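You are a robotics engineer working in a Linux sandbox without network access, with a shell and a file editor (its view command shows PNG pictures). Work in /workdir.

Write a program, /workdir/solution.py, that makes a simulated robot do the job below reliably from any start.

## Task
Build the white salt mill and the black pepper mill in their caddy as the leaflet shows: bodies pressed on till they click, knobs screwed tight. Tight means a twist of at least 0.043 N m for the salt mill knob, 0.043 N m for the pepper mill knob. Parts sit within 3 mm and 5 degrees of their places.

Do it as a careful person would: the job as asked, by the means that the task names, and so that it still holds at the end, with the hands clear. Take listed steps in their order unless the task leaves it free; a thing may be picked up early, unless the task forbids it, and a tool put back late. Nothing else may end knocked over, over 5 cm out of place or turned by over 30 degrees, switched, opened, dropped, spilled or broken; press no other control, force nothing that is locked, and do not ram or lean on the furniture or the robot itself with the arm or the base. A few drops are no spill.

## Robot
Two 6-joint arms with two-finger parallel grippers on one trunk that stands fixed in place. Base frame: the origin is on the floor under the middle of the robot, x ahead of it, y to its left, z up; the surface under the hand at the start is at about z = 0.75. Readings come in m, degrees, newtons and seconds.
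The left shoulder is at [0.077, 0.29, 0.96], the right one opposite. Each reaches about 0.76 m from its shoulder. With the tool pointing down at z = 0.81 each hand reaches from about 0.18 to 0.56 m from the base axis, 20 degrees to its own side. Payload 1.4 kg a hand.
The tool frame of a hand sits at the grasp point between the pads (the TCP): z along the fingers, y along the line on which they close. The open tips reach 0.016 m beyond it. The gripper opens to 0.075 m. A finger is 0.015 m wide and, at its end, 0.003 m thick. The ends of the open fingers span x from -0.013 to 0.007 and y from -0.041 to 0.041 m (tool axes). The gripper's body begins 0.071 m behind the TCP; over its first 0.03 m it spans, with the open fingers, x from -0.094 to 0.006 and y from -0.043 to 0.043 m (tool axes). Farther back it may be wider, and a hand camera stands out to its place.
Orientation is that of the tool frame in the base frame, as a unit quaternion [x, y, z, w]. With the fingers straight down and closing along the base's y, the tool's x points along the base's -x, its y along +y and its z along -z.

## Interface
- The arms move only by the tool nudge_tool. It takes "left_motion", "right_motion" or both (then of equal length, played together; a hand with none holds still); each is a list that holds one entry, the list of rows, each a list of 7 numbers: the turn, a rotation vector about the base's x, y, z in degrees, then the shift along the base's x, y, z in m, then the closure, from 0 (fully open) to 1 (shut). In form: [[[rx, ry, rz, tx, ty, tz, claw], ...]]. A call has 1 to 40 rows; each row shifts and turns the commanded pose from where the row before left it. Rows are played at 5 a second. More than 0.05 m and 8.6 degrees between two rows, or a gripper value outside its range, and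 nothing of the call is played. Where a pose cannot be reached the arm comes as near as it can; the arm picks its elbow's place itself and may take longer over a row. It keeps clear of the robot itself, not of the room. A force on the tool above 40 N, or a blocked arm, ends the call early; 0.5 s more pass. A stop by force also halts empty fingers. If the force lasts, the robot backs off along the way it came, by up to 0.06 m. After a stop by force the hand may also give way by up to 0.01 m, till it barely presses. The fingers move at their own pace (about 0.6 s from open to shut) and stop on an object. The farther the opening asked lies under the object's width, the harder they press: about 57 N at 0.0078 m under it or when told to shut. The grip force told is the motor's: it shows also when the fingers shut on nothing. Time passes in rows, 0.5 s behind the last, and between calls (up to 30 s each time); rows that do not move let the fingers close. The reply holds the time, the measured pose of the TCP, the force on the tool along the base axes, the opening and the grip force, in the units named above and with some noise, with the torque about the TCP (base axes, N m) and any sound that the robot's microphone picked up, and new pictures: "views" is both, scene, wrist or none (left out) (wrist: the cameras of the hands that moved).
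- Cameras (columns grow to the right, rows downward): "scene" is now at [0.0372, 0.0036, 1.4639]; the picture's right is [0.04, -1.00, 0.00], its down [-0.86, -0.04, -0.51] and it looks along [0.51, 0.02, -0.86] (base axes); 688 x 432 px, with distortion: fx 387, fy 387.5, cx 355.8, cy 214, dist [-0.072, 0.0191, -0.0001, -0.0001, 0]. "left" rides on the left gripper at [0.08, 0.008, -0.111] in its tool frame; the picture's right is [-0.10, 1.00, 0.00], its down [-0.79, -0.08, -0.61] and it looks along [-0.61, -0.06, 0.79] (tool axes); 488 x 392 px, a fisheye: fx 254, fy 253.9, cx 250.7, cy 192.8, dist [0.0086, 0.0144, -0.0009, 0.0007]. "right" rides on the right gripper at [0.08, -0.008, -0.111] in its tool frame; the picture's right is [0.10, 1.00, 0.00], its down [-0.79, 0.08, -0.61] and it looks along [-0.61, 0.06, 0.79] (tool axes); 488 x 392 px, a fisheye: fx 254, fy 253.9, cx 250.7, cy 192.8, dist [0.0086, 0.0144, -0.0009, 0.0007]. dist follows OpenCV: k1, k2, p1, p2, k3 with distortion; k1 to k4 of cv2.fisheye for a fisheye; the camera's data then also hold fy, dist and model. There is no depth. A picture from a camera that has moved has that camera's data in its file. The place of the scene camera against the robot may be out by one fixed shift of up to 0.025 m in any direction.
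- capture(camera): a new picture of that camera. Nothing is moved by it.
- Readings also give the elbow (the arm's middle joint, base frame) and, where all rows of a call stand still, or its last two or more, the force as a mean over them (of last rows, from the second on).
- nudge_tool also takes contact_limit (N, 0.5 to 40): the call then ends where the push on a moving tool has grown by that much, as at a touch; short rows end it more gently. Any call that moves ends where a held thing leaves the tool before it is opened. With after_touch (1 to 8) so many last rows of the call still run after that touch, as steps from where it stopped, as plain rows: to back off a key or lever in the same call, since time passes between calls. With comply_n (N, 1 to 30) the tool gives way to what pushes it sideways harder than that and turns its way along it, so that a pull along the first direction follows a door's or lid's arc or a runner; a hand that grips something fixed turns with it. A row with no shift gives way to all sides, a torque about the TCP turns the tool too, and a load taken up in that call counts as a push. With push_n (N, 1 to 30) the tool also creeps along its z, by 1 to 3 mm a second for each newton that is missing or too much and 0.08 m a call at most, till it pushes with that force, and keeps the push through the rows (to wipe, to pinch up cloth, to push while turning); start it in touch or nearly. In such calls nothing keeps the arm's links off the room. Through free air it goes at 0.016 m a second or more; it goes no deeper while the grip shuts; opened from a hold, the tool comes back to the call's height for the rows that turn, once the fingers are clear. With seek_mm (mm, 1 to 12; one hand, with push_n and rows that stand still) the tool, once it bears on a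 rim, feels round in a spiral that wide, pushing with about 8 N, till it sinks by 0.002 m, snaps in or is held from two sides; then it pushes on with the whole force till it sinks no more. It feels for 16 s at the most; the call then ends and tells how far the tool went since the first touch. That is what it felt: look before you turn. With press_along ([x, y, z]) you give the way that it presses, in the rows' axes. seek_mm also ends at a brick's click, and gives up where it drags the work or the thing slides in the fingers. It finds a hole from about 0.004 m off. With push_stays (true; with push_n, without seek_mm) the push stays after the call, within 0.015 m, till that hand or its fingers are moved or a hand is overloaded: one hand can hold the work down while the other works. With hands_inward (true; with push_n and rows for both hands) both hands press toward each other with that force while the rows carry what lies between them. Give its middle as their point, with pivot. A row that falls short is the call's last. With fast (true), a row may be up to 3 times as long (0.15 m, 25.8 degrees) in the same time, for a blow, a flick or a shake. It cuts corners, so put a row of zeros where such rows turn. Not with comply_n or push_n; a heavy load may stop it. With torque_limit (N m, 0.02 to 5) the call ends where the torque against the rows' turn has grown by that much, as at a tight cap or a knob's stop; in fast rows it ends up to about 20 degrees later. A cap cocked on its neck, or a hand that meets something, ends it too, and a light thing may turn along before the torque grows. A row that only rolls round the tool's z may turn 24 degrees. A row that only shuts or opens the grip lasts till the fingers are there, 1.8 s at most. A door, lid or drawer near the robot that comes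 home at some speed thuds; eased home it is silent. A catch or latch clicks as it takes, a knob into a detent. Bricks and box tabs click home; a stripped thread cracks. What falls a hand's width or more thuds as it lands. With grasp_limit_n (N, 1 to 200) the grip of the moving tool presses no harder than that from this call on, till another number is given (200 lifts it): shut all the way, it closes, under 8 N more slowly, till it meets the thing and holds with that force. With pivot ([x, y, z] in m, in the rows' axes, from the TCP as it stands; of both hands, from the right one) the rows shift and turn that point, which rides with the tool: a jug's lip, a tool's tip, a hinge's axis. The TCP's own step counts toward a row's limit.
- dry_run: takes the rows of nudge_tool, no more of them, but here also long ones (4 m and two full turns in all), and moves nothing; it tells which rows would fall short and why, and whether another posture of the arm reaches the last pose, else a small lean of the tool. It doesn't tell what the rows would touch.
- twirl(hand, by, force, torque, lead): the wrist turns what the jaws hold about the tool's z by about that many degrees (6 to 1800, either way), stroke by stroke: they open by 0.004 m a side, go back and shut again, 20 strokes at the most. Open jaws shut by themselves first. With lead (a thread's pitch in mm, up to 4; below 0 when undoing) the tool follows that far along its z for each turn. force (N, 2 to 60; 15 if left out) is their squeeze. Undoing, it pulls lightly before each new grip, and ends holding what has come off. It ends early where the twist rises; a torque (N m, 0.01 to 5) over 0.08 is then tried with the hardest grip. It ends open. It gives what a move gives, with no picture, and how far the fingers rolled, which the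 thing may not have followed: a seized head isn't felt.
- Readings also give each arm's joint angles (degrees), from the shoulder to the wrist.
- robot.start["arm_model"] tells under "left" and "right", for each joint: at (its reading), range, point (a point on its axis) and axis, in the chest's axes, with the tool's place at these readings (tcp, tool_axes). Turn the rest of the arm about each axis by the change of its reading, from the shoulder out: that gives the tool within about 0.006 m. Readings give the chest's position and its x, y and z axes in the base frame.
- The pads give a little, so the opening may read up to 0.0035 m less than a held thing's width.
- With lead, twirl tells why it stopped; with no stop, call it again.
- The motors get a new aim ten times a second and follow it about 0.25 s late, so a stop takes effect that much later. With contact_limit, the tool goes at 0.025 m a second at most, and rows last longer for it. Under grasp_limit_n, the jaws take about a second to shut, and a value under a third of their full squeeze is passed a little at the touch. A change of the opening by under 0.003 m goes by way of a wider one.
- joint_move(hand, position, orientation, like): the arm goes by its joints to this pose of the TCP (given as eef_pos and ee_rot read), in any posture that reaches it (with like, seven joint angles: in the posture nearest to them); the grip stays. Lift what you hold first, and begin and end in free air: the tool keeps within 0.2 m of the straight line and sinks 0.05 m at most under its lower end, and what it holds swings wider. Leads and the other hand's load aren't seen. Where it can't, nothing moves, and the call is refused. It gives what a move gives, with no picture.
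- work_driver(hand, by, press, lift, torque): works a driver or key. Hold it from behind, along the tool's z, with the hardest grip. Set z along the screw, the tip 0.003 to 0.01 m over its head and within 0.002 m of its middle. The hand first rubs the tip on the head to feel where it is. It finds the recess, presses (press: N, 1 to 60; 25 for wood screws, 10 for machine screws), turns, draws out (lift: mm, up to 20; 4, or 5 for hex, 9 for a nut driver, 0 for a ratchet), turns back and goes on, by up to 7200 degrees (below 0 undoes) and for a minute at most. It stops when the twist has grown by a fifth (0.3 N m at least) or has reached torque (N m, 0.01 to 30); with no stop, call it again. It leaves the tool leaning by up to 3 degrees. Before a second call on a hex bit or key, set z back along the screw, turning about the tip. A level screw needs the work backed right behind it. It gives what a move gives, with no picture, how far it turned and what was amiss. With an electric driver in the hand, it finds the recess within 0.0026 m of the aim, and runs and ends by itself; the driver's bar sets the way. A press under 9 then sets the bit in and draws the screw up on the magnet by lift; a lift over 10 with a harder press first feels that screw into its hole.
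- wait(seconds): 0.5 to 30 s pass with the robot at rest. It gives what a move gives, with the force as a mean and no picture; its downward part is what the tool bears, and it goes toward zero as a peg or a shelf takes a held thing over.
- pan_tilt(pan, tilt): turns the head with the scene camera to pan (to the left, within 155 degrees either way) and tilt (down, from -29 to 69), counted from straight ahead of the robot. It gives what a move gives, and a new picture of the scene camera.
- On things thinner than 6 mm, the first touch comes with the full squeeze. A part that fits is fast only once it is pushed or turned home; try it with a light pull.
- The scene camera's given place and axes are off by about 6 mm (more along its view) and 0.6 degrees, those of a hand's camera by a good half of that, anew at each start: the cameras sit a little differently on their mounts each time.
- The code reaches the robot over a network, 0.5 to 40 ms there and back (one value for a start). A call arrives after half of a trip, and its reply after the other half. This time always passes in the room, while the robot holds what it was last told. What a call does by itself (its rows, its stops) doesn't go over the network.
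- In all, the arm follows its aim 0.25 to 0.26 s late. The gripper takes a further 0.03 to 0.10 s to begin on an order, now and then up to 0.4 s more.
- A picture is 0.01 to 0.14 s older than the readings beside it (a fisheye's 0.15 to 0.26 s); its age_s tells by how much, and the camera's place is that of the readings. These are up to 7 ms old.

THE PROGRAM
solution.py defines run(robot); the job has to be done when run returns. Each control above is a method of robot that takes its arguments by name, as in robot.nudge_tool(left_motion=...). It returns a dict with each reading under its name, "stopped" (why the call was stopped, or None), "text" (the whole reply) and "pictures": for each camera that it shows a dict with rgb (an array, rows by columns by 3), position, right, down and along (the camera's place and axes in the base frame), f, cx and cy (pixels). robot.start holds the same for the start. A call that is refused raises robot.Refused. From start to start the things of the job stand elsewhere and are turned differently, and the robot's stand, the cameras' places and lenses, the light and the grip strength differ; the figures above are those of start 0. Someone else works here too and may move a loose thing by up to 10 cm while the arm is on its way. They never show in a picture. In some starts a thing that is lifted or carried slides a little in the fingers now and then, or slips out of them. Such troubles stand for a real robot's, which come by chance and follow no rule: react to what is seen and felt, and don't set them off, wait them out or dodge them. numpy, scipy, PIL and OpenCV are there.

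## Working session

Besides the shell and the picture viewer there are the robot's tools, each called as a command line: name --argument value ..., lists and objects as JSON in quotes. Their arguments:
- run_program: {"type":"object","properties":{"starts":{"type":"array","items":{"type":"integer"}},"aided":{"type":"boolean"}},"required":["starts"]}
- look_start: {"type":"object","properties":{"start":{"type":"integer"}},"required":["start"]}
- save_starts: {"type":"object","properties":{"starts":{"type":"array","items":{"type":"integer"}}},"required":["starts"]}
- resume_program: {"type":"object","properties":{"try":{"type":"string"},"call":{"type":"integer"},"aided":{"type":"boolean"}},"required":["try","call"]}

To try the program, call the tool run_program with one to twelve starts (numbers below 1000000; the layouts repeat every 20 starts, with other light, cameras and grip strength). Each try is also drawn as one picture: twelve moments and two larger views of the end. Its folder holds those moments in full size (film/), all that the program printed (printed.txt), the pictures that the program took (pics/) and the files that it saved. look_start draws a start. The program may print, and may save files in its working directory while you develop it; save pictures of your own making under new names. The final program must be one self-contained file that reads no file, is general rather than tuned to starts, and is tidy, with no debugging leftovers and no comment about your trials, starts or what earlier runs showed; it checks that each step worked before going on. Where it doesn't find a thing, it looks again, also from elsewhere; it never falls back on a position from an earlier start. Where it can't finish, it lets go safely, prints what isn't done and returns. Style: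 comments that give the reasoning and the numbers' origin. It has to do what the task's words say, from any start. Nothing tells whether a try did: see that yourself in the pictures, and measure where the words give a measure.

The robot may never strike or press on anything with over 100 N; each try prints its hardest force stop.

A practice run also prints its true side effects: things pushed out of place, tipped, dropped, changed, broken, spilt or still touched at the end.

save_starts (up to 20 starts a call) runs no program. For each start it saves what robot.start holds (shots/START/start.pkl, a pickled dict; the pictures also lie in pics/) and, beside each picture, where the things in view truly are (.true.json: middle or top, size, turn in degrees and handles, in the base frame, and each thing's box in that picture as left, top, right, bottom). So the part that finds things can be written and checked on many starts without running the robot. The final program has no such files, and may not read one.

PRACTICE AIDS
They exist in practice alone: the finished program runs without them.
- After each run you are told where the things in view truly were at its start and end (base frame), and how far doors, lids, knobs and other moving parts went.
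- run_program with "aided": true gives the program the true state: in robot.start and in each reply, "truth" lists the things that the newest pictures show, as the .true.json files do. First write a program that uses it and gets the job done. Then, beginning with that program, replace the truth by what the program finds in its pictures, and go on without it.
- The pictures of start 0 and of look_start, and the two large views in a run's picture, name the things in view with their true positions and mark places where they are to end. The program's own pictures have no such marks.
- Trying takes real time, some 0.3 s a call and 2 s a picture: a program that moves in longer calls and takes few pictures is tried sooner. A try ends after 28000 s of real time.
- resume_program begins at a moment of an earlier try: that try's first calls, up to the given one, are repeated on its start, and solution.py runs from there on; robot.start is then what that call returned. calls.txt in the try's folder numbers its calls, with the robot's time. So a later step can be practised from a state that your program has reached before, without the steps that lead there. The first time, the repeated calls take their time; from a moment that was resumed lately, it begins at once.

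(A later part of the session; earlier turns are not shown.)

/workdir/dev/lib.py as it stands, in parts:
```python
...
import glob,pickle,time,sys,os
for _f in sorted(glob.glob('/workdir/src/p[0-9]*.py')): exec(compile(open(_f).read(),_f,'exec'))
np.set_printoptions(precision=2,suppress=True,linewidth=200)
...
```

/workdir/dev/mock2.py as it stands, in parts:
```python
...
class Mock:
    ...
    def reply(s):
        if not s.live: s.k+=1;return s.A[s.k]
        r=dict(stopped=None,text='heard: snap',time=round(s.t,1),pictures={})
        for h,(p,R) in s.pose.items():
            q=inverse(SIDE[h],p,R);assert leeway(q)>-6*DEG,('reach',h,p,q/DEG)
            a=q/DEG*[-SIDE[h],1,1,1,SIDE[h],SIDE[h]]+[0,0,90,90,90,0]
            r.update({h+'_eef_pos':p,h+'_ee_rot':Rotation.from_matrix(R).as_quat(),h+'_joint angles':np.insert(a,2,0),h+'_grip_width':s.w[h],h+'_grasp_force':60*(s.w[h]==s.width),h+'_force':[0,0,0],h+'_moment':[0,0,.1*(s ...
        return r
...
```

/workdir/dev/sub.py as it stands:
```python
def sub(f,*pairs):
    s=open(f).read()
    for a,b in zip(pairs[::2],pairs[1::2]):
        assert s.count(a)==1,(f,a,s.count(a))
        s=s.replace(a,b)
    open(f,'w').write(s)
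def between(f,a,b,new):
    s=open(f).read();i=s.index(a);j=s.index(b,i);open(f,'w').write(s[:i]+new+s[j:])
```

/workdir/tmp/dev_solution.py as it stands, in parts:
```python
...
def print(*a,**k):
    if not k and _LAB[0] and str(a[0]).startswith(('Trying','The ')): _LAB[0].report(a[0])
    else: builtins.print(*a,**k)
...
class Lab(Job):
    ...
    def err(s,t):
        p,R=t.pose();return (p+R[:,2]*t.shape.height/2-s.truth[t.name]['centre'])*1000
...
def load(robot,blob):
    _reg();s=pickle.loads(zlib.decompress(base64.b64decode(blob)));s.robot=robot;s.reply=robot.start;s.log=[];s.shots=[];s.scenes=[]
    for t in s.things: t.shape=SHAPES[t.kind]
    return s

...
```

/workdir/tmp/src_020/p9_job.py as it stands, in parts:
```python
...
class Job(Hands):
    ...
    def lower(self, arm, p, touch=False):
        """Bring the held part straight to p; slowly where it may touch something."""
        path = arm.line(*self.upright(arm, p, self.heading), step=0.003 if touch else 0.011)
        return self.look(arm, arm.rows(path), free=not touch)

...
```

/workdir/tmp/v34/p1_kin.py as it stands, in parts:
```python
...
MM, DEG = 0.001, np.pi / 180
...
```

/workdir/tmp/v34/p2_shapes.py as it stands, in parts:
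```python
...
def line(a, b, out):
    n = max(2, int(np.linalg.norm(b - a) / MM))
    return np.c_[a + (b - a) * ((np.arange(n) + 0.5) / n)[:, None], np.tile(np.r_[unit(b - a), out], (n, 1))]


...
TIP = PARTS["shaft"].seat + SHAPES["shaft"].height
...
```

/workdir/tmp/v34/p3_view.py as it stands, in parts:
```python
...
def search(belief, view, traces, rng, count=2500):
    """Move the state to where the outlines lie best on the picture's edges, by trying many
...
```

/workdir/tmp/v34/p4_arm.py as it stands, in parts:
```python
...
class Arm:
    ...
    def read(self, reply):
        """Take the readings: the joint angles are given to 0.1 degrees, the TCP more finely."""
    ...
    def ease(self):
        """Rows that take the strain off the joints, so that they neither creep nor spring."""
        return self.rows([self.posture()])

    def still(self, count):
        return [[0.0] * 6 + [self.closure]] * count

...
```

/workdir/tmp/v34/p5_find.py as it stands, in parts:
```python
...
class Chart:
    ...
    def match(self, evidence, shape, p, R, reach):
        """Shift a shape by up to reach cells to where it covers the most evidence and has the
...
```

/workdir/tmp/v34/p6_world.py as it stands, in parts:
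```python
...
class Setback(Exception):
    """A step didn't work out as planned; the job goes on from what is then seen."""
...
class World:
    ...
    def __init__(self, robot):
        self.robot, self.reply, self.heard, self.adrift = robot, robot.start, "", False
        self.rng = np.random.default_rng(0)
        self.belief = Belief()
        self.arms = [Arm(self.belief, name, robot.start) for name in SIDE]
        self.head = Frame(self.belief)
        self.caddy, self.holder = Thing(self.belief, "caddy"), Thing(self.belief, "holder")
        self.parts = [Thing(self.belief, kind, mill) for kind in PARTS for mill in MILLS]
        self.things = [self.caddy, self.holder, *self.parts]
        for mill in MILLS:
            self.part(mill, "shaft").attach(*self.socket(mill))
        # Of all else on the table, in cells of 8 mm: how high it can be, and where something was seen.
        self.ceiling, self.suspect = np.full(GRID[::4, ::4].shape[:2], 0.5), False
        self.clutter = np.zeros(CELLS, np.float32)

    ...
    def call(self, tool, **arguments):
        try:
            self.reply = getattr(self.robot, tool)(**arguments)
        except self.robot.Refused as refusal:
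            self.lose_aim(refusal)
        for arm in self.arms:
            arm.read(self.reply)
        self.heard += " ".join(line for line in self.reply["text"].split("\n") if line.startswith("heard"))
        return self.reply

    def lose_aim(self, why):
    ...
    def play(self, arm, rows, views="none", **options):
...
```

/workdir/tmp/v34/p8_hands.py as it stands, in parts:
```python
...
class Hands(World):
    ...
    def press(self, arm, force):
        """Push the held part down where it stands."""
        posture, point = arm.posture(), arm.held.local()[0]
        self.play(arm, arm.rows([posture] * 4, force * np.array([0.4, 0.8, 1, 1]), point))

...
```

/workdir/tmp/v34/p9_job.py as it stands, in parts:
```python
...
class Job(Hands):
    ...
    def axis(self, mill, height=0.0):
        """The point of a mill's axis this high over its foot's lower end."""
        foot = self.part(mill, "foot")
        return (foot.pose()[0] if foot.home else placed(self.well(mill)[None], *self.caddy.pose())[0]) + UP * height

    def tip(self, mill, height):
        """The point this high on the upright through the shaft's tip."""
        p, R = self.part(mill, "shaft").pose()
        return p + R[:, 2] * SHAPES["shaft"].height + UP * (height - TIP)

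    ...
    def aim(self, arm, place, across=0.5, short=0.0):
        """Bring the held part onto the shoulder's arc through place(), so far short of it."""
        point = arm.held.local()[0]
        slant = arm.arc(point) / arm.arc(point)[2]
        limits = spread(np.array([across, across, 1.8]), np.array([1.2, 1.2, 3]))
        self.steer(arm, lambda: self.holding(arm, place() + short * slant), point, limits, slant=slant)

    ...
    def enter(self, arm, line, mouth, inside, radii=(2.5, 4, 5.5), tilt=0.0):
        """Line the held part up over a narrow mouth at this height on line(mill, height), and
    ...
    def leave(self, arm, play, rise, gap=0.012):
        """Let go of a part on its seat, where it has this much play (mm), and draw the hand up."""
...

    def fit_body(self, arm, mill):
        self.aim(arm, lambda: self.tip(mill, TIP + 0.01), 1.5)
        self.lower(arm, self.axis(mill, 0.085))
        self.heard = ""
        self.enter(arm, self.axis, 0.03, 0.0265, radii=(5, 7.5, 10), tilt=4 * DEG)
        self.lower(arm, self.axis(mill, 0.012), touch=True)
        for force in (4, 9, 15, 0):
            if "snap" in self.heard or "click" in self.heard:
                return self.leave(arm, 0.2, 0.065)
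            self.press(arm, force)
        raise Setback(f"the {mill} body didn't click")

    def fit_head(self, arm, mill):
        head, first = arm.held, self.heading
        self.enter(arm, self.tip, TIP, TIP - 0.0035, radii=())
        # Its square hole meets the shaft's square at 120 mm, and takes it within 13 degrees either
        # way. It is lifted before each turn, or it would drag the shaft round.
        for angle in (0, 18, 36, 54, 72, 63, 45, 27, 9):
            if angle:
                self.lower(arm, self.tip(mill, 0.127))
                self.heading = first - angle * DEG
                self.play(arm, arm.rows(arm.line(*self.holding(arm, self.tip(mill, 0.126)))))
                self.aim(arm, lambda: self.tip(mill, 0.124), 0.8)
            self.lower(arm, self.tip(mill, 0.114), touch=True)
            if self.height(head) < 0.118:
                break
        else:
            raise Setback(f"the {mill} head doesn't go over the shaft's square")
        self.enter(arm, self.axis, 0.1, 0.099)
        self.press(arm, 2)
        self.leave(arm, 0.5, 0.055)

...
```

View /workdir/tmp/a.png

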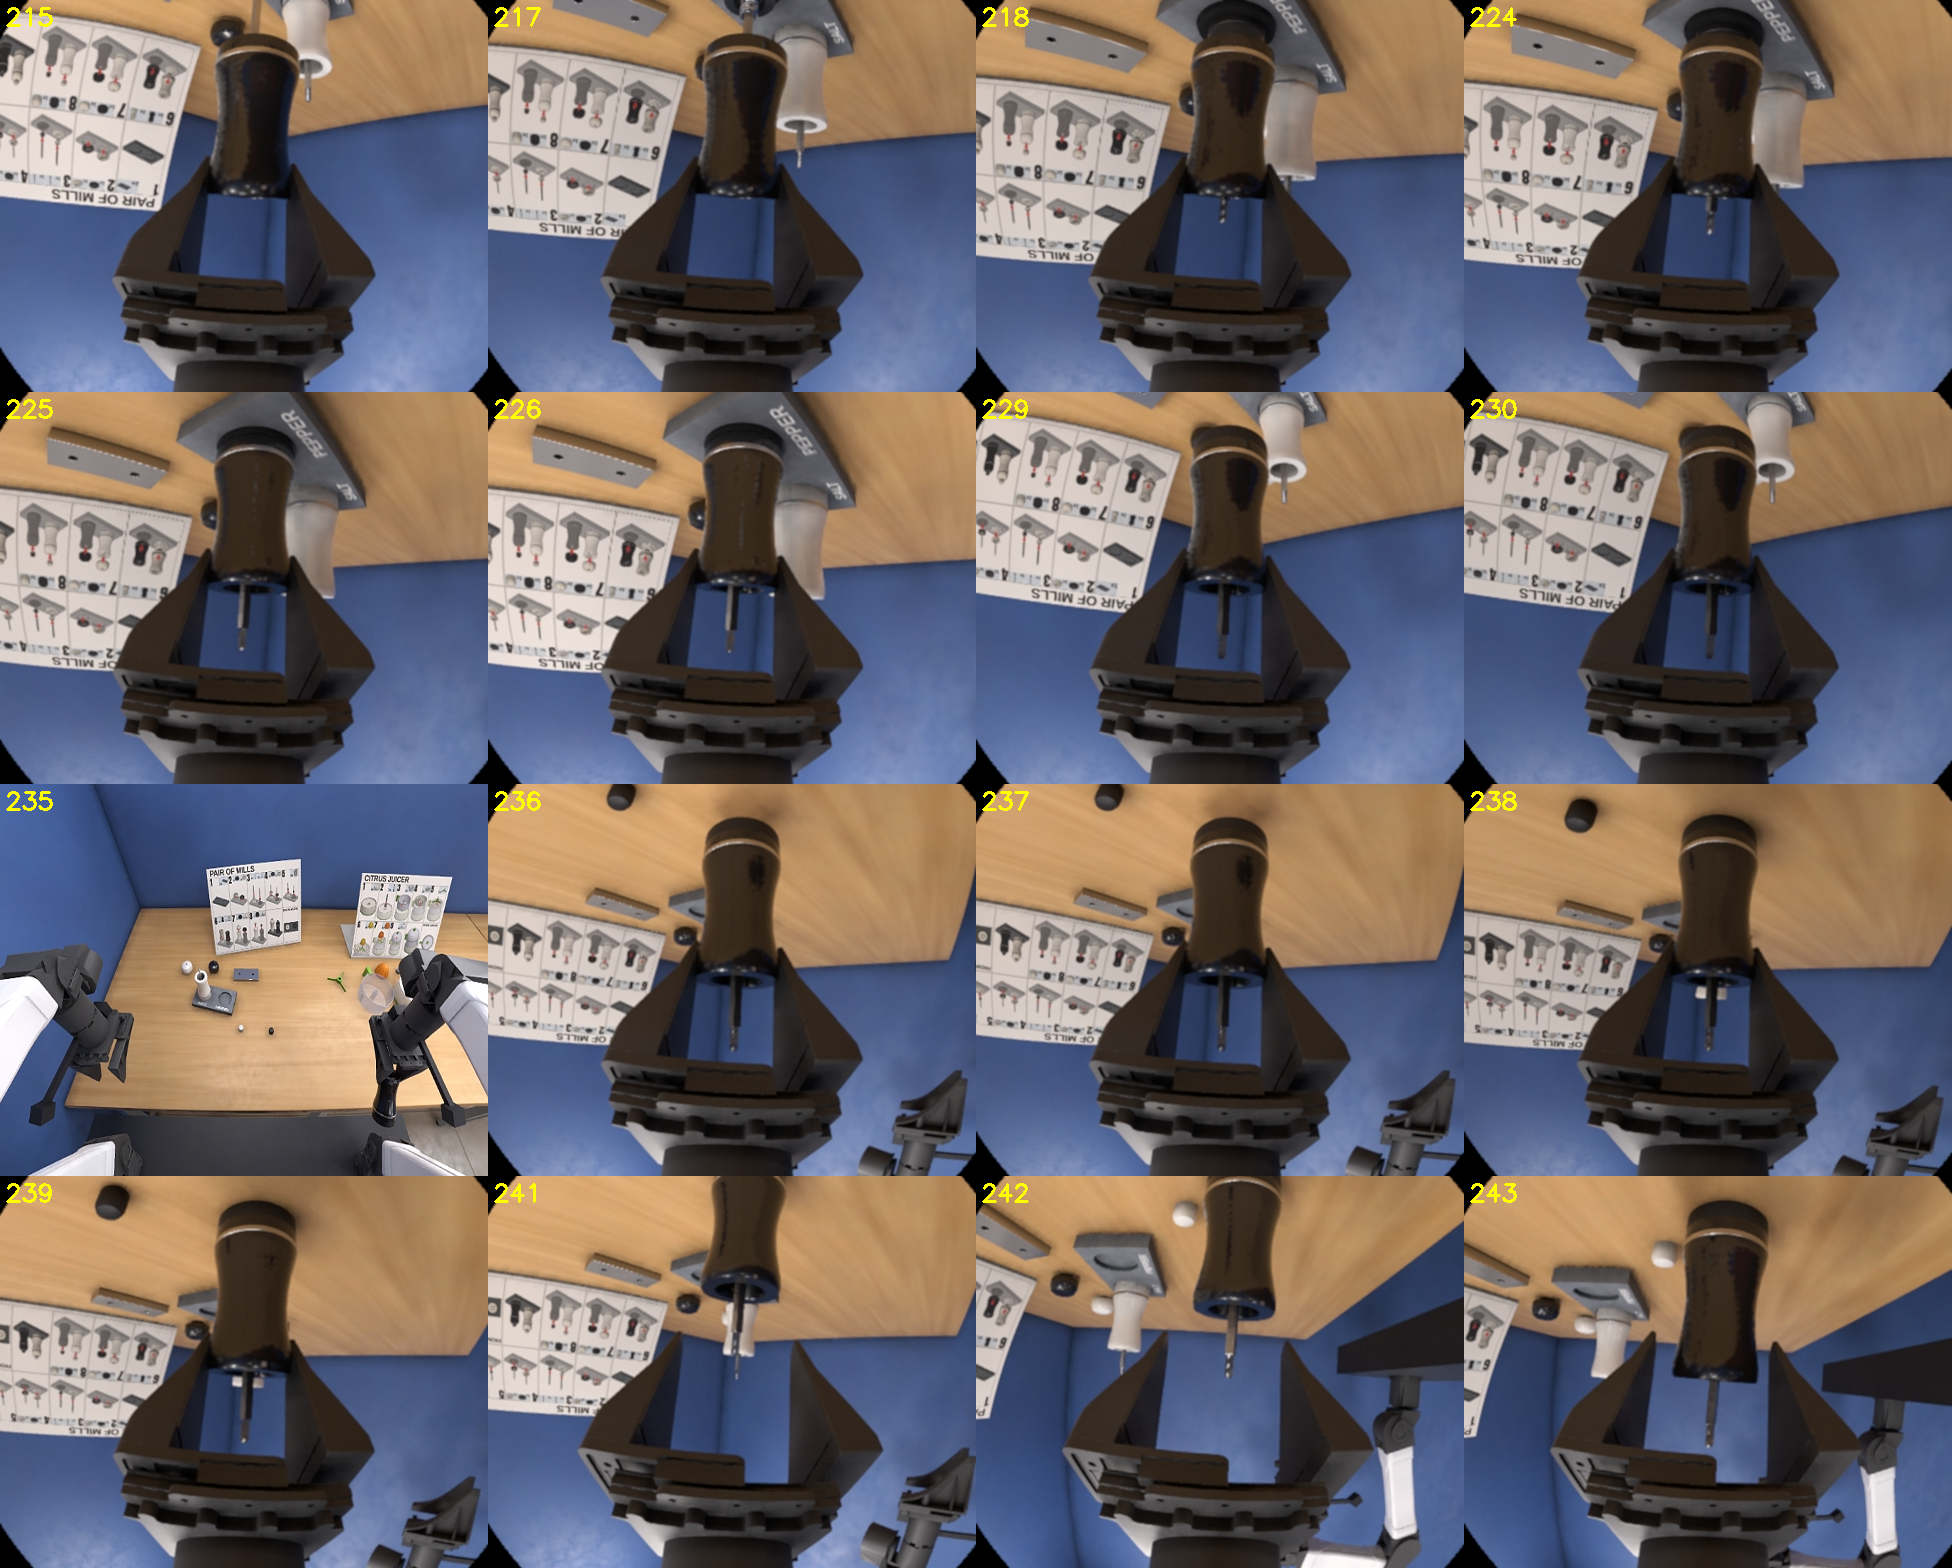

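```bash
cd /workdir; export OMP_NUM_THREADS=1; cat > dev/clicks.py <<'E'
import pickle,glob,sys,re,numpy as np
from scipy.spatial.transform import Rotation
np.set_printoptions(precision=1,suppress=True,linewidth=220)
for d in sorted(glob.glob('/workdir/runs/0[23]*')):
    try: L=pickle.load(open(d+'/log.pkl','rb'));T=open(d+'/log.txt').read()
    except Exception: continue
    pr=[int(m) for m in re.findall(r'press\(\w+\) \[(\d+)',T)]
    for i,r in enumerate(L):
        if i and ('snap' in r['text'] or 'blocked' in r['text']):
            h='left' if 'left_motion' in r['args'] else 'right'
            k=sum(1 for j in (i-1,i-2,i-3) if j in pr and all(x in pr for x in range(j,i)))
            R=Rotation.from_quat(r[h+'_ee_rot']).as_matrix()
            def dz(r):
                t={x['name']:x for x in r.get('truth',[])}
                return [round((t[m+' mill body']['centre'][2])*1000,1) if m+' mill body' in t else None for m in('salt','pepper')]
            rows=np.array(r['args'].get(h+'_motion',[[[0]*7]])[0])
            print(d[-12:],i,h[0],'press#',k,'lean %.0f'%np.degrees(np.arccos(-R[2,2])),'Fz before',L[i-1][h+'_force'][2],'after',r[h+'_force'][2],dz(L[i-1]),dz(r),r['stopped'],[l for l in r['text'].split('\n') if l.startswith('heard')])
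E
python3 dev/clicks.py | cut -c1-200
```

```text
s/020_start0 168 l press# 1 lean 22 Fz before -0.7 after 5.7 [818.0, 794.0] [817.0, 794.0] None ['heard: snap']
s/020_start0 191 r press# 1 lean 26 Fz before -0.8 after 7.1 [817.0, 818.0] [817.0, 817.0] None ['heard: snap']
s/020_start1 147 l press# 1 lean 28 Fz before 0.4 after 4.7 [818.0, 794.0] [817.0, 794.0] None ['heard: snap']
s/020_start1 166 r press# 1 lean 11 Fz before 1.1 after 5.3 [817.0, 818.0] [817.0, 817.0] None ['heard: snap']
s/020_start2 191 l press# 1 lean 30 Fz before 0.0 after 7.4 [818.0, 794.0] [817.0, 794.0] None ['heard: snap']
s/020_start2 209 r press# 0 lean 24 Fz before 1.6 after -0.9 [817.0, 825.0] [817.0, 817.0] None ['heard: snap']
s/020_start3 217 r press# 0 lean 36 Fz before 0.3 after -1.1 [826.0, 794.0] [817.0, 794.0] None ['heard: snap']
s/020_start3 236 r press# 1 lean 20 Fz before 0.0 after 4.5 [817.0, 818.0] [817.0, 817.0] None ['heard: snap']
s/020_start5 177 r press# 1 lean 17 Fz before 0.3 after 5.8 [818.0, 794.0] [817.0, 794.0] None ['heard: snap']
s/020_start5 193 r press# 1 lean 53 Fz before 1.9 after 5.6 [817.0, 818.0] [817.0, 817.0] None ['heard: snap']
s/020_start6 175 l press# 1 lean 30 Fz before 0.8 after 3.2 [818.0, 794.0] [817.0, 794.0] None ['heard: snap']
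s/020_start6 238 l press# 0 lean 19 Fz before -0.6 after 0.4 [817.0, 817.0] [817.0, 817.0] None ['heard: snap']
s/020_start8 207 r press# 1 lean 28 Fz before 1.4 after 6.2 [818.0, 794.0] [817.0, 794.0] None ['heard: snap']
s/020_start8 290 r press# 1 lean 32 Fz before 0.1 after 7.2 [817.0, 818.0] [817.0, 817.0] None ['heard: snap']
s/020_start9 231 l press# 2 lean 14 Fz before 5.6 after 8.9 [824.0, 794.0] [818.0, 794.0] None ['heard: snap']
s/020_start9 331 r press# 0 lean 16 Fz before 0.5 after 1.3 [817.0, 827.0] [817.0, 818.0] None ['heard: snap']
024_start128 231 r press# 0 lean 27 Fz before 0.5 after 0.1 [826.0, 794.0] [818.0, 794.0] None ['heard: snap']
024_start128 253 r press# 1 lean 55 Fz before 1.9 after 6.0 [817.0, 818.0] [817.0, 817.0] None ['heard: snap']
024_start129 166 l press# 1 lean 15 Fz before -0.1 after 4.8 [820.0, 794.0] [817.0, 794.0] None ['heard: snap']
024_start129 188 r press# 1 lean 20 Fz before -0.1 after 4.2 [817.0, 818.0] [817.0, 817.0] None ['heard: snap']
024_start130 170 r press# 0 lean 18 Fz before 0.9 after 0.4 [825.0, 794.0] [817.0, 794.0] None ['heard: snap']
024_start130 188 r press# 0 lean 23 Fz before -0.5 after -0.3 [817.0, 825.0] [817.0, 817.0] None ['heard: snap']
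024_start131 162 r press# 1 lean 25 Fz before 0.7 after 6.6 [818.0, 794.0] [817.0, 794.0] None ['heard: snap']
024_start131 326 l press# 0 lean 51 Fz before 0.5 after 0.4 [817.0, 826.0] [817.0, 818.0] None ['heard: snap']
024_start132 173 l press# 0 lean 27 Fz before 0.3 after 0.4 [824.0, 794.0] [818.0, 794.0] None ['heard: snap']
024_start132 214 r press# 0 lean 28 Fz before 0.3 after 1.8 [817.0, 824.0] [817.0, 817.0] None ['heard: snap']
024_start133 168 l press# 0 lean 27 Fz before -0.3 after -2.2 [824.0, 794.0] [818.0, 794.0] None ['heard: snap']
024_start133 188 r press# 0 lean 48 Fz before 1.2 after 0.5 [817.0, 824.0] [817.0, 817.0] None ['heard: snap']
024_start134 165 l press# 1 lean 16 Fz before -0.5 after 5.2 [818.0, 794.0] [817.0, 794.0] None ['heard: snap']
024_start134 188 l press# 1 lean 31 Fz before 1.0 after 4.0 [817.0, 823.0] [817.0, 817.0] None ['heard: snap']
024_start135 243 l press# 1 lean 19 Fz before 1.2 after 4.6 [820.0, 794.0] [817.0, 794.0] None ['heard: snap']
024_start135 267 r press# 1 lean 26 Fz before 1.0 after 4.4 [817.0, 818.0] [817.0, 817.0] None ['heard: snap']
024_start136 176 l press# 1 lean 26 Fz before 2.8 after 5.7 [818.0, 794.0] [817.0, 794.0] None ['heard: snap']
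024_start136 195 l press# 1 lean 35 Fz before 0.6 after 4.0 [817.0, 821.0] [817.0, 817.0] None ['heard: snap']
024_start137 179 l press# 1 lean 12 Fz before 3.3 after 5.9 [818.0, 794.0] [817.0, 794.0] None ['heard: snap']
024_start137 200 r press# 1 lean 41 Fz before 2.1 after 5.2 [817.0, 818.0] [817.0, 817.0] None ['heard: snap']
024_start138 264 r press# 1 lean 27 Fz before 0.3 after 5.5 [818.0, 794.0] [817.0, 794.0] None ['heard: snap']
024_start138 283 r press# 1 lean 48 Fz before 1.7 after 6.2 [817.0, 818.0] [817.0, 817.0] None ['heard: snap']
024_start139 179 l press# 1 lean 31 Fz before -0.5 after 6.4 [818.0, 794.0] [817.0, 794.0] None ['heard: snap']
024_start139 199 r press# 1 lean 38 Fz before 1.4 after 6.2 [817.0, 818.0] [817.0, 817.0] None ['heard: snap']
025_start140 178 l press# 1 lean 23 Fz before 0.4 after 6.2 [818.0, 794.0] [817.0, 794.0] None ['heard: snap']
025_start140 201 r press# 0 lean 26 Fz before -0.6 after -0.2 [817.0, 825.0] [817.0, 817.0] None ['heard: snap']
025_start141 157 l press# 1 lean 29 Fz before 0.6 after 6.5 [818.0, 794.0] [817.0, 794.0] None ['heard: snap']
025_start141 348 l press# 1 lean 19 Fz before 0.6 after 5.9 [817.0, 818.0] [817.0, 817.0] None ['heard: snap']
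025_start142 167 l press# 1 lean 30 Fz before 1.6 after 5.1 [818.0, 794.0] [817.0, 794.0] None ['heard: snap']
025_start142 188 r press# 1 lean 24 Fz before -0.1 after 5.7 [817.0, 818.0] [817.0, 817.0] None ['heard: snap']
025_start143 222 r press# 0 lean 35 Fz before 0.1 after -0.2 [825.0, 794.0] [818.0, 794.0] None ['heard: snap']
025_start143 244 r press# 1 lean 20 Fz before 1.8 after 6.3 [817.0, 818.0] [817.0, 817.0] None ['heard: snap']
025_start144 174 l press# 0 lean 21 Fz before -0.3 after 2.6 [828.0, 794.0] [817.0, 794.0] None ['heard: snap']
025_start144 212 r press# 1 lean 24 Fz before 1.2 after 5.3 [817.0, 818.0] [817.0, 817.0] None ['heard: snap']
025_start145 177 r press# 1 lean 17 Fz before -0.2 after 5.9 [818.0, 794.0] [817.0, 794.0] None ['heard: snap']
025_start145 194 r press# 1 lean 54 Fz before 2.4 after 6.0 [817.0, 818.0] [817.0, 817.0] None ['heard: snap']
025_start146 171 l press# 1 lean 29 Fz before 1.7 after 4.0 [818.0, 794.0] [817.0, 794.0] None ['heard: snap']
025_start146 190 l press# 1 lean 34 Fz before 1.6 after 7.3 [817.0, 818.0] [817.0, 817.0] None ['heard: snap']
025_start147 181 l press# 0 lean 26 Fz before 0.0 after 0.3 [824.0, 794.0] [817.0, 794.0] None ['heard: snap']
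025_start147 202 r press# 0 lean 26 Fz before 0.0 after 0.2 [817.0, 825.0] [817.0, 817.0] None ['heard: snap']
025_start149 171 l press# 1 lean 15 Fz before 1.0 after 5.3 [818.0, 794.0] [817.0, 794.0] None ['heard: snap']
025_start149 192 r press# 1 lean 21 Fz before 1.5 after 5.7 [817.0, 818.0] [817.0, 817.0] None ['heard: snap']
025_start155 184 l press# 0 lean 19 Fz before -1.1 after 0.6 [828.0, 794.0] [817.0, 794.0] None ['heard: snap']
025_start155 203 r press# 0 lean 26 Fz before -1.0 after 2.7 [817.0, 825.0] [817.0, 817.0] None ['heard: snap']
025_start156 169 l press# 1 lean 25 Fz before 0.8 after 6.1 [818.0, 794.0] [817.0, 794.0] None ['heard: snap']
025_start156 189 l press# 1 lean 35 Fz before 0.5 after 3.9 [817.0, 818.0] [817.0, 817.0] None ['heard: snap']
033_start133 299 l press# 1 lean 36 Fz before 2.9 after 6.8 [818.0, 794.0] [817.0, 794.0] None ['heard: snap']
033_start133 320 r press# 0 lean 48 Fz before 0.2 after 1.4 [817.0, 828.0] [817.0, 817.0] None ['heard: snap']
033_start141 373 r press# 0 lean 17 Fz before -0.4 after -0.4 [828.0, 794.0] [817.0, 794.0] None ['heard: snap']
033_start141 388 r press# 1 lean 8 Fz before 1.5 after 5.3 [817.0, 818.0] [817.0, 817.0] None ['heard: snap']
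033_start150 295 r press# 1 lean 17 Fz before 0.1 after 4.5 [818.0, 794.0] [817.0, 794.0] None ['heard: snap']
033_start150 363 r press# 0 lean 37 Fz before -0.7 after 1.0 [817.0, 831.0] [817.0, 817.0] None ['heard: snap']
```

```bash
cd /workdir; grep -h -o "Trying to.*" runs/02[4-9]*/printed.txt runs/034*/printed.txt | sed 's/salt \|pepper //g; s/row [0-9]* ([a-z]* hand)//' | cut -c1-110 | sort | uniq -c | sort -rn; ls -d runs/02[4-9]* runs/034* | wc -l; grep -l "slipped out\|left the tool" runs/*/printed.txt runs/*/log.txt 2>/dev/null
```

```text
      9 Trying to fit the foot: something near the foot has been moved.
      7 Trying to tighten the knob: the hand doesn't get to the knob.
      4 Trying to tighten the knob: the knob doesn't get tight.
      4 Trying to fit the ring: something near the ring has been moved.
      4 Trying to fit the ring: a pose was out of reach.
      4 Trying to fit the body: the body doesn't go in.
      4 Trying to fit the body: something near the body has been moved.
      3 Trying to tighten the knob: stopped in : the held thing left the tool; the commanded pose is now the measured 
      3 Trying to fit the spring: something near the spring has been moved.
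      3 Trying to fit the body: the body didn't click.
      3 Trying to fit the body: stopped in : the arm was blocked; the commanded pose is now the measured one.
      2 Trying to screw down the knob: stopped in : the held thing left the tool; the commanded pose is now the measur
      2 Trying to fit the spring: the hand doesn't get to the spring.
      2 Trying to fit the head: the head slipped out of the fingers.
      2 Trying to fit the head: the head doesn't go over the shaft's square.
      2 Trying to fit the head: something near the head has been moved.
      2 Trying to fit the foot: the foot doesn't go in.
      2 Trying to fit the foot: the fingers didn't close on the foot.
      1 Trying to fit the ring: the ring doesn't go in.
      1 Trying to fit the head: the head doesn't go in.
      1 Trying to fit the head: the hand doesn't get to the head.
      1 Trying to fit the head: the fingers didn't close on the head.
      1 Trying to fit the foot: a pose was out of reach.
      1 Trying to fit the body: the fingers didn't close on the body.
      1 Trying to fit the body: the body slipped out of the fingers.
      1 Trying to fit the body: the body is nowhere to be seen.
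61
runs/024_start132/printed.txt
runs/024_start138/printed.txt
runs/024_start139/printed.txt
runs/029_start162/printed.txt
runs/029_start168/printed.txt
runs/031_start148/printed.txt
runs/033_start141/printed.txt
runs/034_start182/printed.txt
runs/020_start7/log.txt
runs/024_start132/log.txt
runs/024_start138/log.txt
runs/024_start139/log.txt
runs/031_start148/log.txt
runs/033_start141/log.txt
```

```bash
cd /workdir; for f in $(grep -l "left the tool" runs/0[0-2]*/log.txt 2>/dev/null); do echo "== $f"; grep -n -B7 -m3 ">>.*left the tool" $f | cut -c1-150; done 2>/dev/null | head -120; grep -c SLIDE runs/02[45]*/log.txt | grep -v ":0"
```

```text
== runs/020_start7/log.txt
155-surround left salt spring lean -25 yaw 75 [112]
156-rest(right) [112 t271]
157- look 114 l [ 0.8 -0.6  0.7] [-0.  -0.1  0. ] lag0.2 w35.0 cpu0.3 ssp:81 | salt spring err [-1.4 -0.2  0. ] tilt 0/0.0
158- look 115 l [-0.3 -0.1  0. ] [0.1 0.1 0. ] lag0.1 w35.0 cpu0.2 ssp:78 | salt spring err [-1.4 -0.2  0. ] tilt 0/0.0
159-  steer 3 [-0.2  0.6  0.5] [ 2.5 -0.5 -0.4]
160- look 120 l [ 0.6 -0.4 -0.7] [ 0.  -0.1  0. ] lag-0.0 w11.7 cpu0.3 ssp:80 | salt spring err [-0.4  0.2 -1. ] tilt 0/0.3 inhand [-1.6 -0.6 12.8]
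161-carry(left) [120 t293]
162:   >> 121 stopped in row 9 (left hand): the held thing left the tool; the commanded pose is now the measured one ['heard: thud', 'stopped in row 9
== runs/024_start132/log.txt
374-take(right pepper head) [239 t618]
375-surround right pepper head lean 25 yaw 23 [239]
376-rest(left) [239 t618]
377-rest(left) [240 t624]
378- look 241 r [-0.2 -0.5 -0.1] [-0.  0. -0.] lag0.2 w69.9 cpu0.8 phe:76 | pepper head err [-10.5   2.5   0. ] tilt 0/0.0
379- look 242 r [1.5 0.3 1.2] [ 0.1 -0.3  0. ] lag-0.2 w69.9 cpu0.6 phe:74 | pepper head err [-10.5   2.5   0. ] tilt 0/0.0
380-  steer 1 [ 0.8  0.2 -0. ] [-0.4 -0.3 -0. ]
381:   >> 245 stopped in row 8 (right hand): the held thing left the tool; the commanded pose is now the measured one ['stopped in row 8 (right hand):
--
777-  steer 1 [ 0.1 -0.1 -1.1] [0.2 0.3 0.1]
778-  yaws knob 79 z898 t0 shaft 8? z832 t0 head -110 z872 t0 body -167 z817 t0 foot -91 z770 t0
779-  twist 0.087 M [ 6. -1.  8.] F [-3.  -4.2 -0.2] g14.1 holder M [-5. -2. -2.]
780-let_go(right) [680 t1702]
781- look 682 r [ 0.6 -0.2  0.3] [ 0.  -0.1 -0.1] lag0.1 w28.6 cpu0.7  | salt knob err [-8.7  1.6  1.2] tilt 0/0.0 rel [  0.    0.  128.9]
782-  steer 0 [ 0.3 -0.5  0.8] [-0.2  0.1 -0. ]
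783-  yaws knob 79 z898 t0 shaft 8? z832 t0 head -110 z872 t0 body -167 z817 t0 foot -91 z770 t0
784:   >> 684 stopped in row 8 (right hand): the held thing left the tool; the commanded pose is now the measured one ['stopped in row 8 (right hand):
== runs/024_start138/log.txt
473-take(right salt head) [285 t783]
474-surround right salt head lean 45 yaw 45 [285]
475-rest(left) [285 t783]
476-rest(left) [285 t783]
477- look 286 r [ 0.5 -0.   0.5] [ 0.1 -0.1 -0. ] lag0.4 w69.6 cpu0.3 she:72 | salt head err [2.3 2.8 0. ] tilt 0/0.0
478- look 287 r [ 0.3 -0.2 -0.3] [ 0. -0. -0.] lag0.1 w69.6 cpu0.2 she:64 | salt head err [2.3 2.8 0. ] tilt 0/0.0
479-  steer 0 [ 0.5 -0.1  0.7] [ 0.1 -0.2  0.2]
480:   >> 289 stopped in row 8 (right hand): the held thing left the tool; the commanded pose is now the measured one ['stopped in row 8 (right hand):
== runs/024_start139/log.txt
634-  steer 2 [-0.6 -1.2  0.8] [ 0.3  1.  -1. ]
635-  yaws knob 119 z901 t0 shaft -132 z832 t0 head -121 z872 t0 body -173 z817 t0 foot -160 z770 t0
636-let_go(left) [484 t1283]
637-   MOVED pepper knob 484 485 [543.  -7. 901.] [544.  -2. 901.] tilt 2 0
638- look 486 l [ 0.1 -0.5 -0.1] [-0.  -0.1 -0. ] lag0.2 w29.5 cpu0.9 pkn:63 | pepper knob err [ 3.5  0.5 -0.4] tilt 0/0.0 rel [  1.    1.  131.9]
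639-  steer 2 [-1.2  0.5  5. ] [-0.3  0.2  0.5]
640-  yaws knob 1 z901 t0 shaft -158 z832 t0 head -146 z872 t0 body -173 z817 t0 foot -160 z770 t0
641:   >> 489 stopped in row 2 (left hand): the held thing left the tool; the commanded pose is now the measured one ['stopped in row 2 (left hand): t
runs/024_start131/log.txt:3
runs/024_start132/log.txt:1
runs/024_start133/log.txt:2
runs/024_start134/log.txt:2
runs/024_start135/log.txt:1
runs/024_start137/log.txt:1
runs/024_start138/log.txt:2
runs/024_start139/log.txt:1
runs/025_start140/log.txt:1
runs/025_start141/log.txt:8
runs/025_start142/log.txt:1
runs/025_start144/log.txt:1
runs/025_start145/log.txt:1
runs/025_start149/log.txt:1
runs/025_start153/log.txt:2
runs/025_start155/log.txt:4
```

```bash
cd /workdir; export OMP_NUM_THREADS=1; cat > dev/slides.py <<'E'
# true in-hand jumps: from the 'inhand' figures of successive looks
import glob,re,numpy as np,collections
C=collections.Counter();N=collections.Counter()
for f in sorted(glob.glob('/workdir/runs/02[045]*/log.txt')+glob.glob('/workdir/runs/033*/log.txt')):
    last=None;phase=None;k=0
    for l in open(f):
        m=re.match(r'(take|carry|enter|leave|put_down|withdraw|feel|nod|press)\(',l)
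        if m: phase=m[1];k=0
        if l.startswith('take'): last=None
        m=re.search(r'look (\d+) .*\| (\w+ \w+) err.*tilt (\d+).*inhand \[([^\]]*)\]',l)
        if m:
            v=np.array(m[4].split(),float);k+=1
            ph=phase if phase!='carry' else 'carry' if k==1 else 'over'
            if last is not None and last[0]==m[2]:
                N[ph]+=1
                if np.linalg.norm(v-last[1])>3.5: C[ph]+=1;print(f[14:-8],m[1],m[2],ph,k,(v-last[1]).round(1))
            last=m[2],v
print(C,N)
E
python3 dev/slides.py | tail -70
```

```text
025_start143 58 salt shaft carry 1 [ 3.2 -0.4 -3.3]
025_start143 89 salt ring carry 1 [0.5 4.  0.1]
025_start143 136 salt ring carry 1 [0.  3.8 1.1]
025_start143 158 pepper ring carry 1 [3.5 1.9 1.9]
025_start144 21 salt foot carry 1 [  1.3 -12.1  -0.3]
025_start144 48 salt shaft carry 1 [ 2.2  2.9 -1.5]
025_start144 95 salt ring carry 1 [-2.9 -3.7  4.2]
025_start144 115 pepper ring carry 1 [-7.5 12.6 -2.8]
025_start144 150 pepper spring carry 1 [-1.8  1.4  3. ]
025_start144 165 salt body carry 1 [-1.7 -2.4  1.9]
025_start144 224 salt head carry 1 [-2.4  8.   2.6]
025_start144 248 pepper head carry 1 [-4.   3.   1.7]
025_start144 282 pepper knob carry 1 [-3.2  4.  -0.4]
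025_start145 71 pepper shaft carry 1 [-3.1 -3.2  3.4]
025_start145 89 salt ring carry 1 [-10.8   6.   -6.2]
025_start145 133 salt spring carry 1 [-8.4 -6.1 -3.4]
025_start145 187 pepper body carry 1 [-2.5  4.9  2.7]
025_start145 204 salt head carry 1 [-2.8  2.2  1.4]
025_start145 252 salt knob carry 1 [ 0.5 -4.9 -0.5]
025_start145 268 pepper knob carry 1 [ 1.1  3.3 -0.8]
025_start146 38 pepper foot carry 1 [ 1.6 -2.6 -2.1]
025_start146 87 salt ring carry 1 [ 3.  -4.3  2.5]
025_start146 147 pepper spring carry 1 [ 1.8 -4.7  1.8]
025_start146 223 pepper head carry 1 [ 2.5 -1.8 -2.4]
025_start147 40 pepper foot carry 1 [ 4.7 -3.9 -1.5]
025_start147 71 pepper shaft carry 1 [ 3.2 -3.3 -1.8]
025_start147 155 pepper spring carry 1 [12.5  0.6  6.5]
025_start147 172 salt body carry 1 [-0.6  3.9 -0.1]
025_start147 211 salt head carry 1 [-2.7  3.   0.2]
025_start147 246 pepper head carry 1 [ 4.3 -3.1 -1.1]
025_start147 269 salt knob carry 1 [-2.   5.8  0.6]
025_start147 283 pepper knob carry 1 [ 4.  -4.7 -0.6]
025_start149 92 salt ring carry 1 [-3.7  6.1 -0.9]
025_start149 147 pepper spring carry 1 [-3.9 -2.2 -1.4]
025_start149 257 salt knob carry 1 [ 0.8  3.6 -0.9]
025_start155 27 salt foot carry 1 [ 5.5 -2.3  1.3]
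025_start155 44 pepper foot carry 1 [-0.3 -3.7 -0.5]
025_start155 59 salt shaft carry 1 [ 3.7  7.7 -3.7]
025_start155 89 pepper shaft carry 1 [ 2.7 15.3 -2.4]
025_start155 102 salt ring carry 1 [1.9 0.2 3. ]
025_start155 122 pepper ring carry 1 [ -4.  -23.4  -2.4]
025_start155 142 salt spring carry 1 [ 1.5 21.   1.7]
025_start155 158 pepper spring carry 1 [-5.5 -1.7  6.4]
025_start155 176 salt body carry 1 [ 2.9 14.3  0.6]
025_start155 193 pepper body carry 1 [ 3.7 -3.6 -1.1]
025_start155 215 salt head carry 1 [2.4 8.  1.5]
025_start155 237 pepper head carry 1 [  9.8   6.4 -11.9]
025_start155 250 pepper head nod 4 [-1.1 -3.2  1.1]
025_start155 254 pepper head nod 6 [-3.  -2.3  3. ]
025_start155 258 pepper head nod 8 [-2.6 -0.2  3.1]
025_start155 273 salt knob carry 1 [ 1.8 18.2  2.2]
025_start156 140 pepper spring carry 1 [-3.1  1.6 -1.7]
033_start133 46 salt foot carry 1 [ 0.1  3.4 -1.2]
033_start133 125 pepper shaft carry 1 [-4.2  2.  -3. ]
033_start133 176 salt ring carry 1 [-4.9  6.6 -2. ]
033_start133 247 pepper spring carry 1 [-1.1  3.9  2. ]
033_start133 288 salt body carry 1 [ 2.6  4.3 -1. ]
033_start133 355 salt head carry 1 [ 3.2  8.  -2.1]
033_start141 60 pepper foot carry 1 [ 1.1 -5.   0.1]
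033_start141 234 pepper ring take 3 [-8.  -2.3  6.8]
033_start141 381 pepper body carry 1 [-0.2 -3.5  0.5]
033_start141 479 pepper head carry 1 [ 4.3 -3.2 -0.9]
033_start141 537 pepper knob carry 1 [-1.2 -3.6  0. ]
033_start150 190 salt ring take 3 [-5.8 -1.9  1. ]
033_start150 329 pepper body carry 1 [ 5.1  0.1 -0.2]
033_start150 400 salt head carry 1 [ 0.1 -3.7  1.4]
033_start150 407 salt head take 3 [-5.1  0.1 -1.9]
033_start150 465 pepper head carry 1 [ 0.6  2.7 -2.2]
033_start150 472 pepper head take 3 [-3.6 -1.3  0.8]
Counter({'carry': 152, 'nod': 22, 'enter': 4, 'take': 4, 'withdraw': 1, 'feel': 1}) Counter({'nod': 1795, 'enter': 579, 'carry': 530, 'feel': 356, 'over': 267, 'withdraw': 11, 'take': 8})
```

```bash
cd /workdir; python3 - <<'E'
import glob,re
for f in sorted(glob.glob('/workdir/runs/02[045]*/log.txt')+glob.glob('/workdir/runs/033*/log.txt')):
    phase=None;k=0
    for l in open(f):
        m=re.match(r'(take|carry|enter|leave|put_down|withdraw|feel|nod|press)\(',l)
        if m: phase=m[1];k=0
        if l.startswith(' look'): k+=1
        if 'SLIDE' in l: print(f[14:-8],phase,k,l.strip())
E
```

```text
024_start131 nod 3 SLIDE salt spring [ 4.9 -0.   5. ]
024_start131 carry 1 SLIDE pepper body [-1.3  0.  -2.7]
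024_start131 take 2 SLIDE salt knob [-1.4  0.  -1.4]
024_start132 take 2 SLIDE salt foot [-1.1  0.  -1.6]
024_start133 nod 2 SLIDE salt spring [-11.4   0.1  22.3]
024_start133 take 2 SLIDE salt head [-2.5 -0.  -4.3]
024_start134 take 2 SLIDE salt ring [ 1.9  0.  -5.7]
024_start134 take 2 SLIDE salt spring [ 3.2  0.  -7.3]
024_start135 carry 0 SLIDE pepper spring [-1.5 -0.  -1.4]
024_start137 nod 3 SLIDE salt spring [-9.7 -0.  21.9]
024_start138 withdraw 0 SLIDE salt ring [-3.5  0.2  7.2]
024_start138 take 2 SLIDE salt head [-3.5 -0.  -3.6]
024_start139 nod 3 SLIDE salt spring [3.9 0.  4.5]
025_start140 carry 0 SLIDE pepper foot [ 0.6  0.  -1.1] [ 0.  3. -0.]
025_start141 carry 0 SLIDE pepper body [0. 0. 0.] [0. 0. 0.]
025_start141 carry 1 SLIDE pepper body [-1.3 -0.   8.3] [-0. -2. -0.]
025_start141 feel 0 SLIDE pepper body [0. 0. 0.] [0. 0. 0.]
025_start141 feel 0 SLIDE pepper body [-8.4  0.  -0.4] [ 0. -6. -0.]
025_start141 carry 0 SLIDE pepper body [-4.2 -0.   0.9] [ 0. -3. -0.]
025_start141 feel 0 SLIDE pepper body [ 1.2  0.  -0.3] [-0.  1. -0.]
025_start141 feel 0 SLIDE pepper body [-5.   0.   1.1] [ 0. -4.  0.]
025_start141 carry 0 SLIDE pepper body [0. 0. 0.] [0. 0. 0.]
025_start142 nod 1 SLIDE salt shaft [0. 0. 0.] [0. 0. 0.]
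025_start144 carry 0 SLIDE salt head [ 1.   0.  -0.8] [ 0.  4. -0.]
025_start145 nod 0 SLIDE pepper head [-0.5  0.   1.3] [-0. -3. -0.]
025_start149 feel 1 SLIDE salt shaft [-4.   0.   6.4] [-0. -6. -0.]
025_start153 nod 0 SLIDE salt foot [ 0.5  0.  -0. ] [-0.  2. -0.]
025_start153 feel 0 SLIDE salt foot [0. 0. 0.] [0. 0. 0.]
025_start155 nod 0 SLIDE salt ring [ 0.2  0.  -1.9] [-0.  6.  0.]
025_start155 feel 0 SLIDE salt ring [ 8.7 -0.1  3. ] [ 0.  5. -0.]
025_start155 feel 0 SLIDE salt ring [-5.4  0.1 -4.9] [0. 6. 0.]
025_start155 nod 0 SLIDE pepper head [1.4 0.  0.1] [-0.  4.  0.]
033_start133 take 2 SLIDE pepper shaft [-0.7  0.   4.2] [-0.  2.  0.]
033_start133 nod 0 SLIDE pepper shaft [-0.6  0.  -1.9] [ 0. -1. -0.]
033_start133 feel 0 SLIDE salt head [-0.9  0.   0.6] [-0. -3.  0.]
033_start141 carry 0 SLIDE pepper shaft [0. 0. 0.] [0. 0. 0.]
033_start141 take 2 SLIDE pepper ring [0. 0. 0.] [0. 0. 0.]
033_start150 carry 1 SLIDE pepper body [ 0.7 -0.  -1.3] [-0.  1. -0.]
033_start150 carry 2 SLIDE pepper body [-0.7  0.  -2.3] [-0.  2.  0.]
033_start150 take 2 SLIDE salt head [0. 0. 0.] [0. 0. 0.]
```

```bash
cd /workdir; cat > /tmp/ed.py <<'E'
exec(open('/workdir/dev/sub.py').read())
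S='/workdir/src/'
between(S+'p9_job.py','    def fit_body(','    def fit_head(','''    def fit_body(self, arm, mill):
        self.aim(arm, lambda: self.tip(mill, TIP + 0.01), 1.5)
        self.lower(arm, self.axis(mill, 0.085))
        self.clicked = False
        try:
            self.enter(arm, self.axis, 0.03, 0.0265, radii=(5, 7.5, 10), tilt=4 * DEG)
            self.lower(arm, self.axis(mill, 0.012), touch=True)
            for force in (4, 9, 15):
                if not self.clicked:
                    self.press(arm, force)
        finally:
            # A body that has clicked would lift its foot, so it is let go even after a stop.
            if not self.clicked:
                self.play(arm, arm.ease() + arm.still(2))
            if self.clicked and arm.held:
                self.leave(arm, 0.2, 0.065)
        if not self.clicked:
            raise Setback(f"the {mill} body didn't click")

''')
sub(S+'p6_world.py',
'''self.robot, self.reply, self.heard, self.adrift = robot, robot.start, "", False''','''self.robot, self.reply, self.clicked, self.adrift = robot, robot.start, False, False''',
'''        self.heard += " ".join(line for line in self.reply["text"].split("\\n") if line.startswith("heard"))
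''','''        sounds = " ".join(line for line in self.reply["text"].split("\\n") if line.startswith("heard"))
        self.clicked |= "snap" in sounds or "click" in sounds
''')
E
python3 /tmp/ed.py; grep -n "heard" src/*.py; cat > dev/exp22.py <<'E'

class Exp(Lab):
  """up to the bodies"""
  def left_to_do(s): return [x for x in super().left_to_do() if 'head' not in x[0] and 'knob' not in x[0]]
E
./build.sh dev/lab.py dev/exp22.py
```

```text
src/p6_world.py:64:        sounds = " ".join(line for line in self.reply["text"].split("\n") if line.startswith("heard"))
```

run_program --starts '[173]' --aided true

```text
start 173: the program ran to its end; ended at 311 s after 141 calls; force stops 0; side effects: none; picture: runs/035_start173/film.png
truly, at the start (base frame, m): mill caddy middle [0.532, 0.145, 0.759], turned -102.0 degrees; salt mill foot middle [0.432, 0.372, 0.759], turned 4.0 degrees; salt grinder shaft middle [0.635, 0.048, 0.819], turned -90.0 degrees; salt grinder ring middle [0.338, 0.244, 0.757], turned 49.0 degrees; mill spring middle [0.593, 0.263, 0.758], turned 106.0 degrees; salt mill head middle [0.659, 0.284, 0.767], turned -3.0 degrees; pepper mill foot middle [0.528, -0.005, 0.759], turned 70.0 degrees; pepper grinder shaft middle [0.635, -0.012, 0.819], turned -90.0 degrees; pepper grinder ring middle [0.529, -0.169, 0.757], turned 36.0 degrees; mill spring middle [0.525, -0.335, 0.758], turned 147.0 degrees; pepper mill head middle [0.66, 0.164, 0.767], turned 120.0 degrees; salt mill body middle [0.345, 0.12, 0.794], turned -121.0 degrees; salt mill knob middle [0.427, 0.034, 0.758], turned 88.0 degrees; pepper mill body middle [0.607, -0.188, 0.794], turned -51.0 degrees; pepper mill knob middle [0.419, -0.082, 0.758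], turned -71.0 degrees; shaft holder middle [0.635, 0.018, 0.756], turned -90.0 degrees
truly, at the end (base frame, m): mill caddy middle [0.532, 0.145, 0.759], turned -102.0 degrees; salt mill foot middle [0.544, 0.187, 0.77], turned -28.0 degrees; salt grinder shaft middle [0.544, 0.186, 0.832], turned -106.0 degrees; salt grinder ring middle [0.543, 0.187, 0.783], turned 154.0 degrees; mill spring middle [0.545, 0.186, 0.797], turned 86.0 degrees; salt mill head middle [0.659, 0.284, 0.767], turned -3.0 degrees; pepper mill foot middle [0.526, 0.102, 0.77], turned 80.0 degrees; pepper grinder shaft middle [0.526, 0.102, 0.832], turned -77.0 degrees; pepper grinder ring middle [0.526, 0.102, 0.783], turned 58.0 degrees; mill spring middle [0.525, -0.335, 0.758], turned 147.0 degrees; pepper mill head middle [0.66, 0.164, 0.767], turned 120.0 degrees; salt mill body middle [0.345, 0.12, 0.794], turned -121.0 degrees; salt mill knob middle [0.427, 0.034, 0.758], turned 88.0 degrees; pepper mill body middle [0.607, -0.188, 0.794], turned -51.0 degrees; pepper mill knob middle [0.419, -0.082, 0.758], turned -71.0 degrees
SETBACK 134 Trying to fit the pepper spring: no grip brings the pepper spring to its mill.
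SETBACK 137 Trying to fit the pepper spring: no grip brings the pepper spring to its mill.
SETBACK 138 Trying to fit the pepper spring: no grip brings the pepper spring to its mill.
SETBACK 139 Trying to fit the pepper spring: no grip brings the pepper spring to its mill.
SETBACK 140 Trying to fit the pepper spring: no grip brings the pepper spring to its mill.
SETBACK 141 Trying to fit the pepper spring: no grip brings the pepper spring to its mill.
Not done: fit the pepper spring; fit the salt body; fit the pepper body.
```

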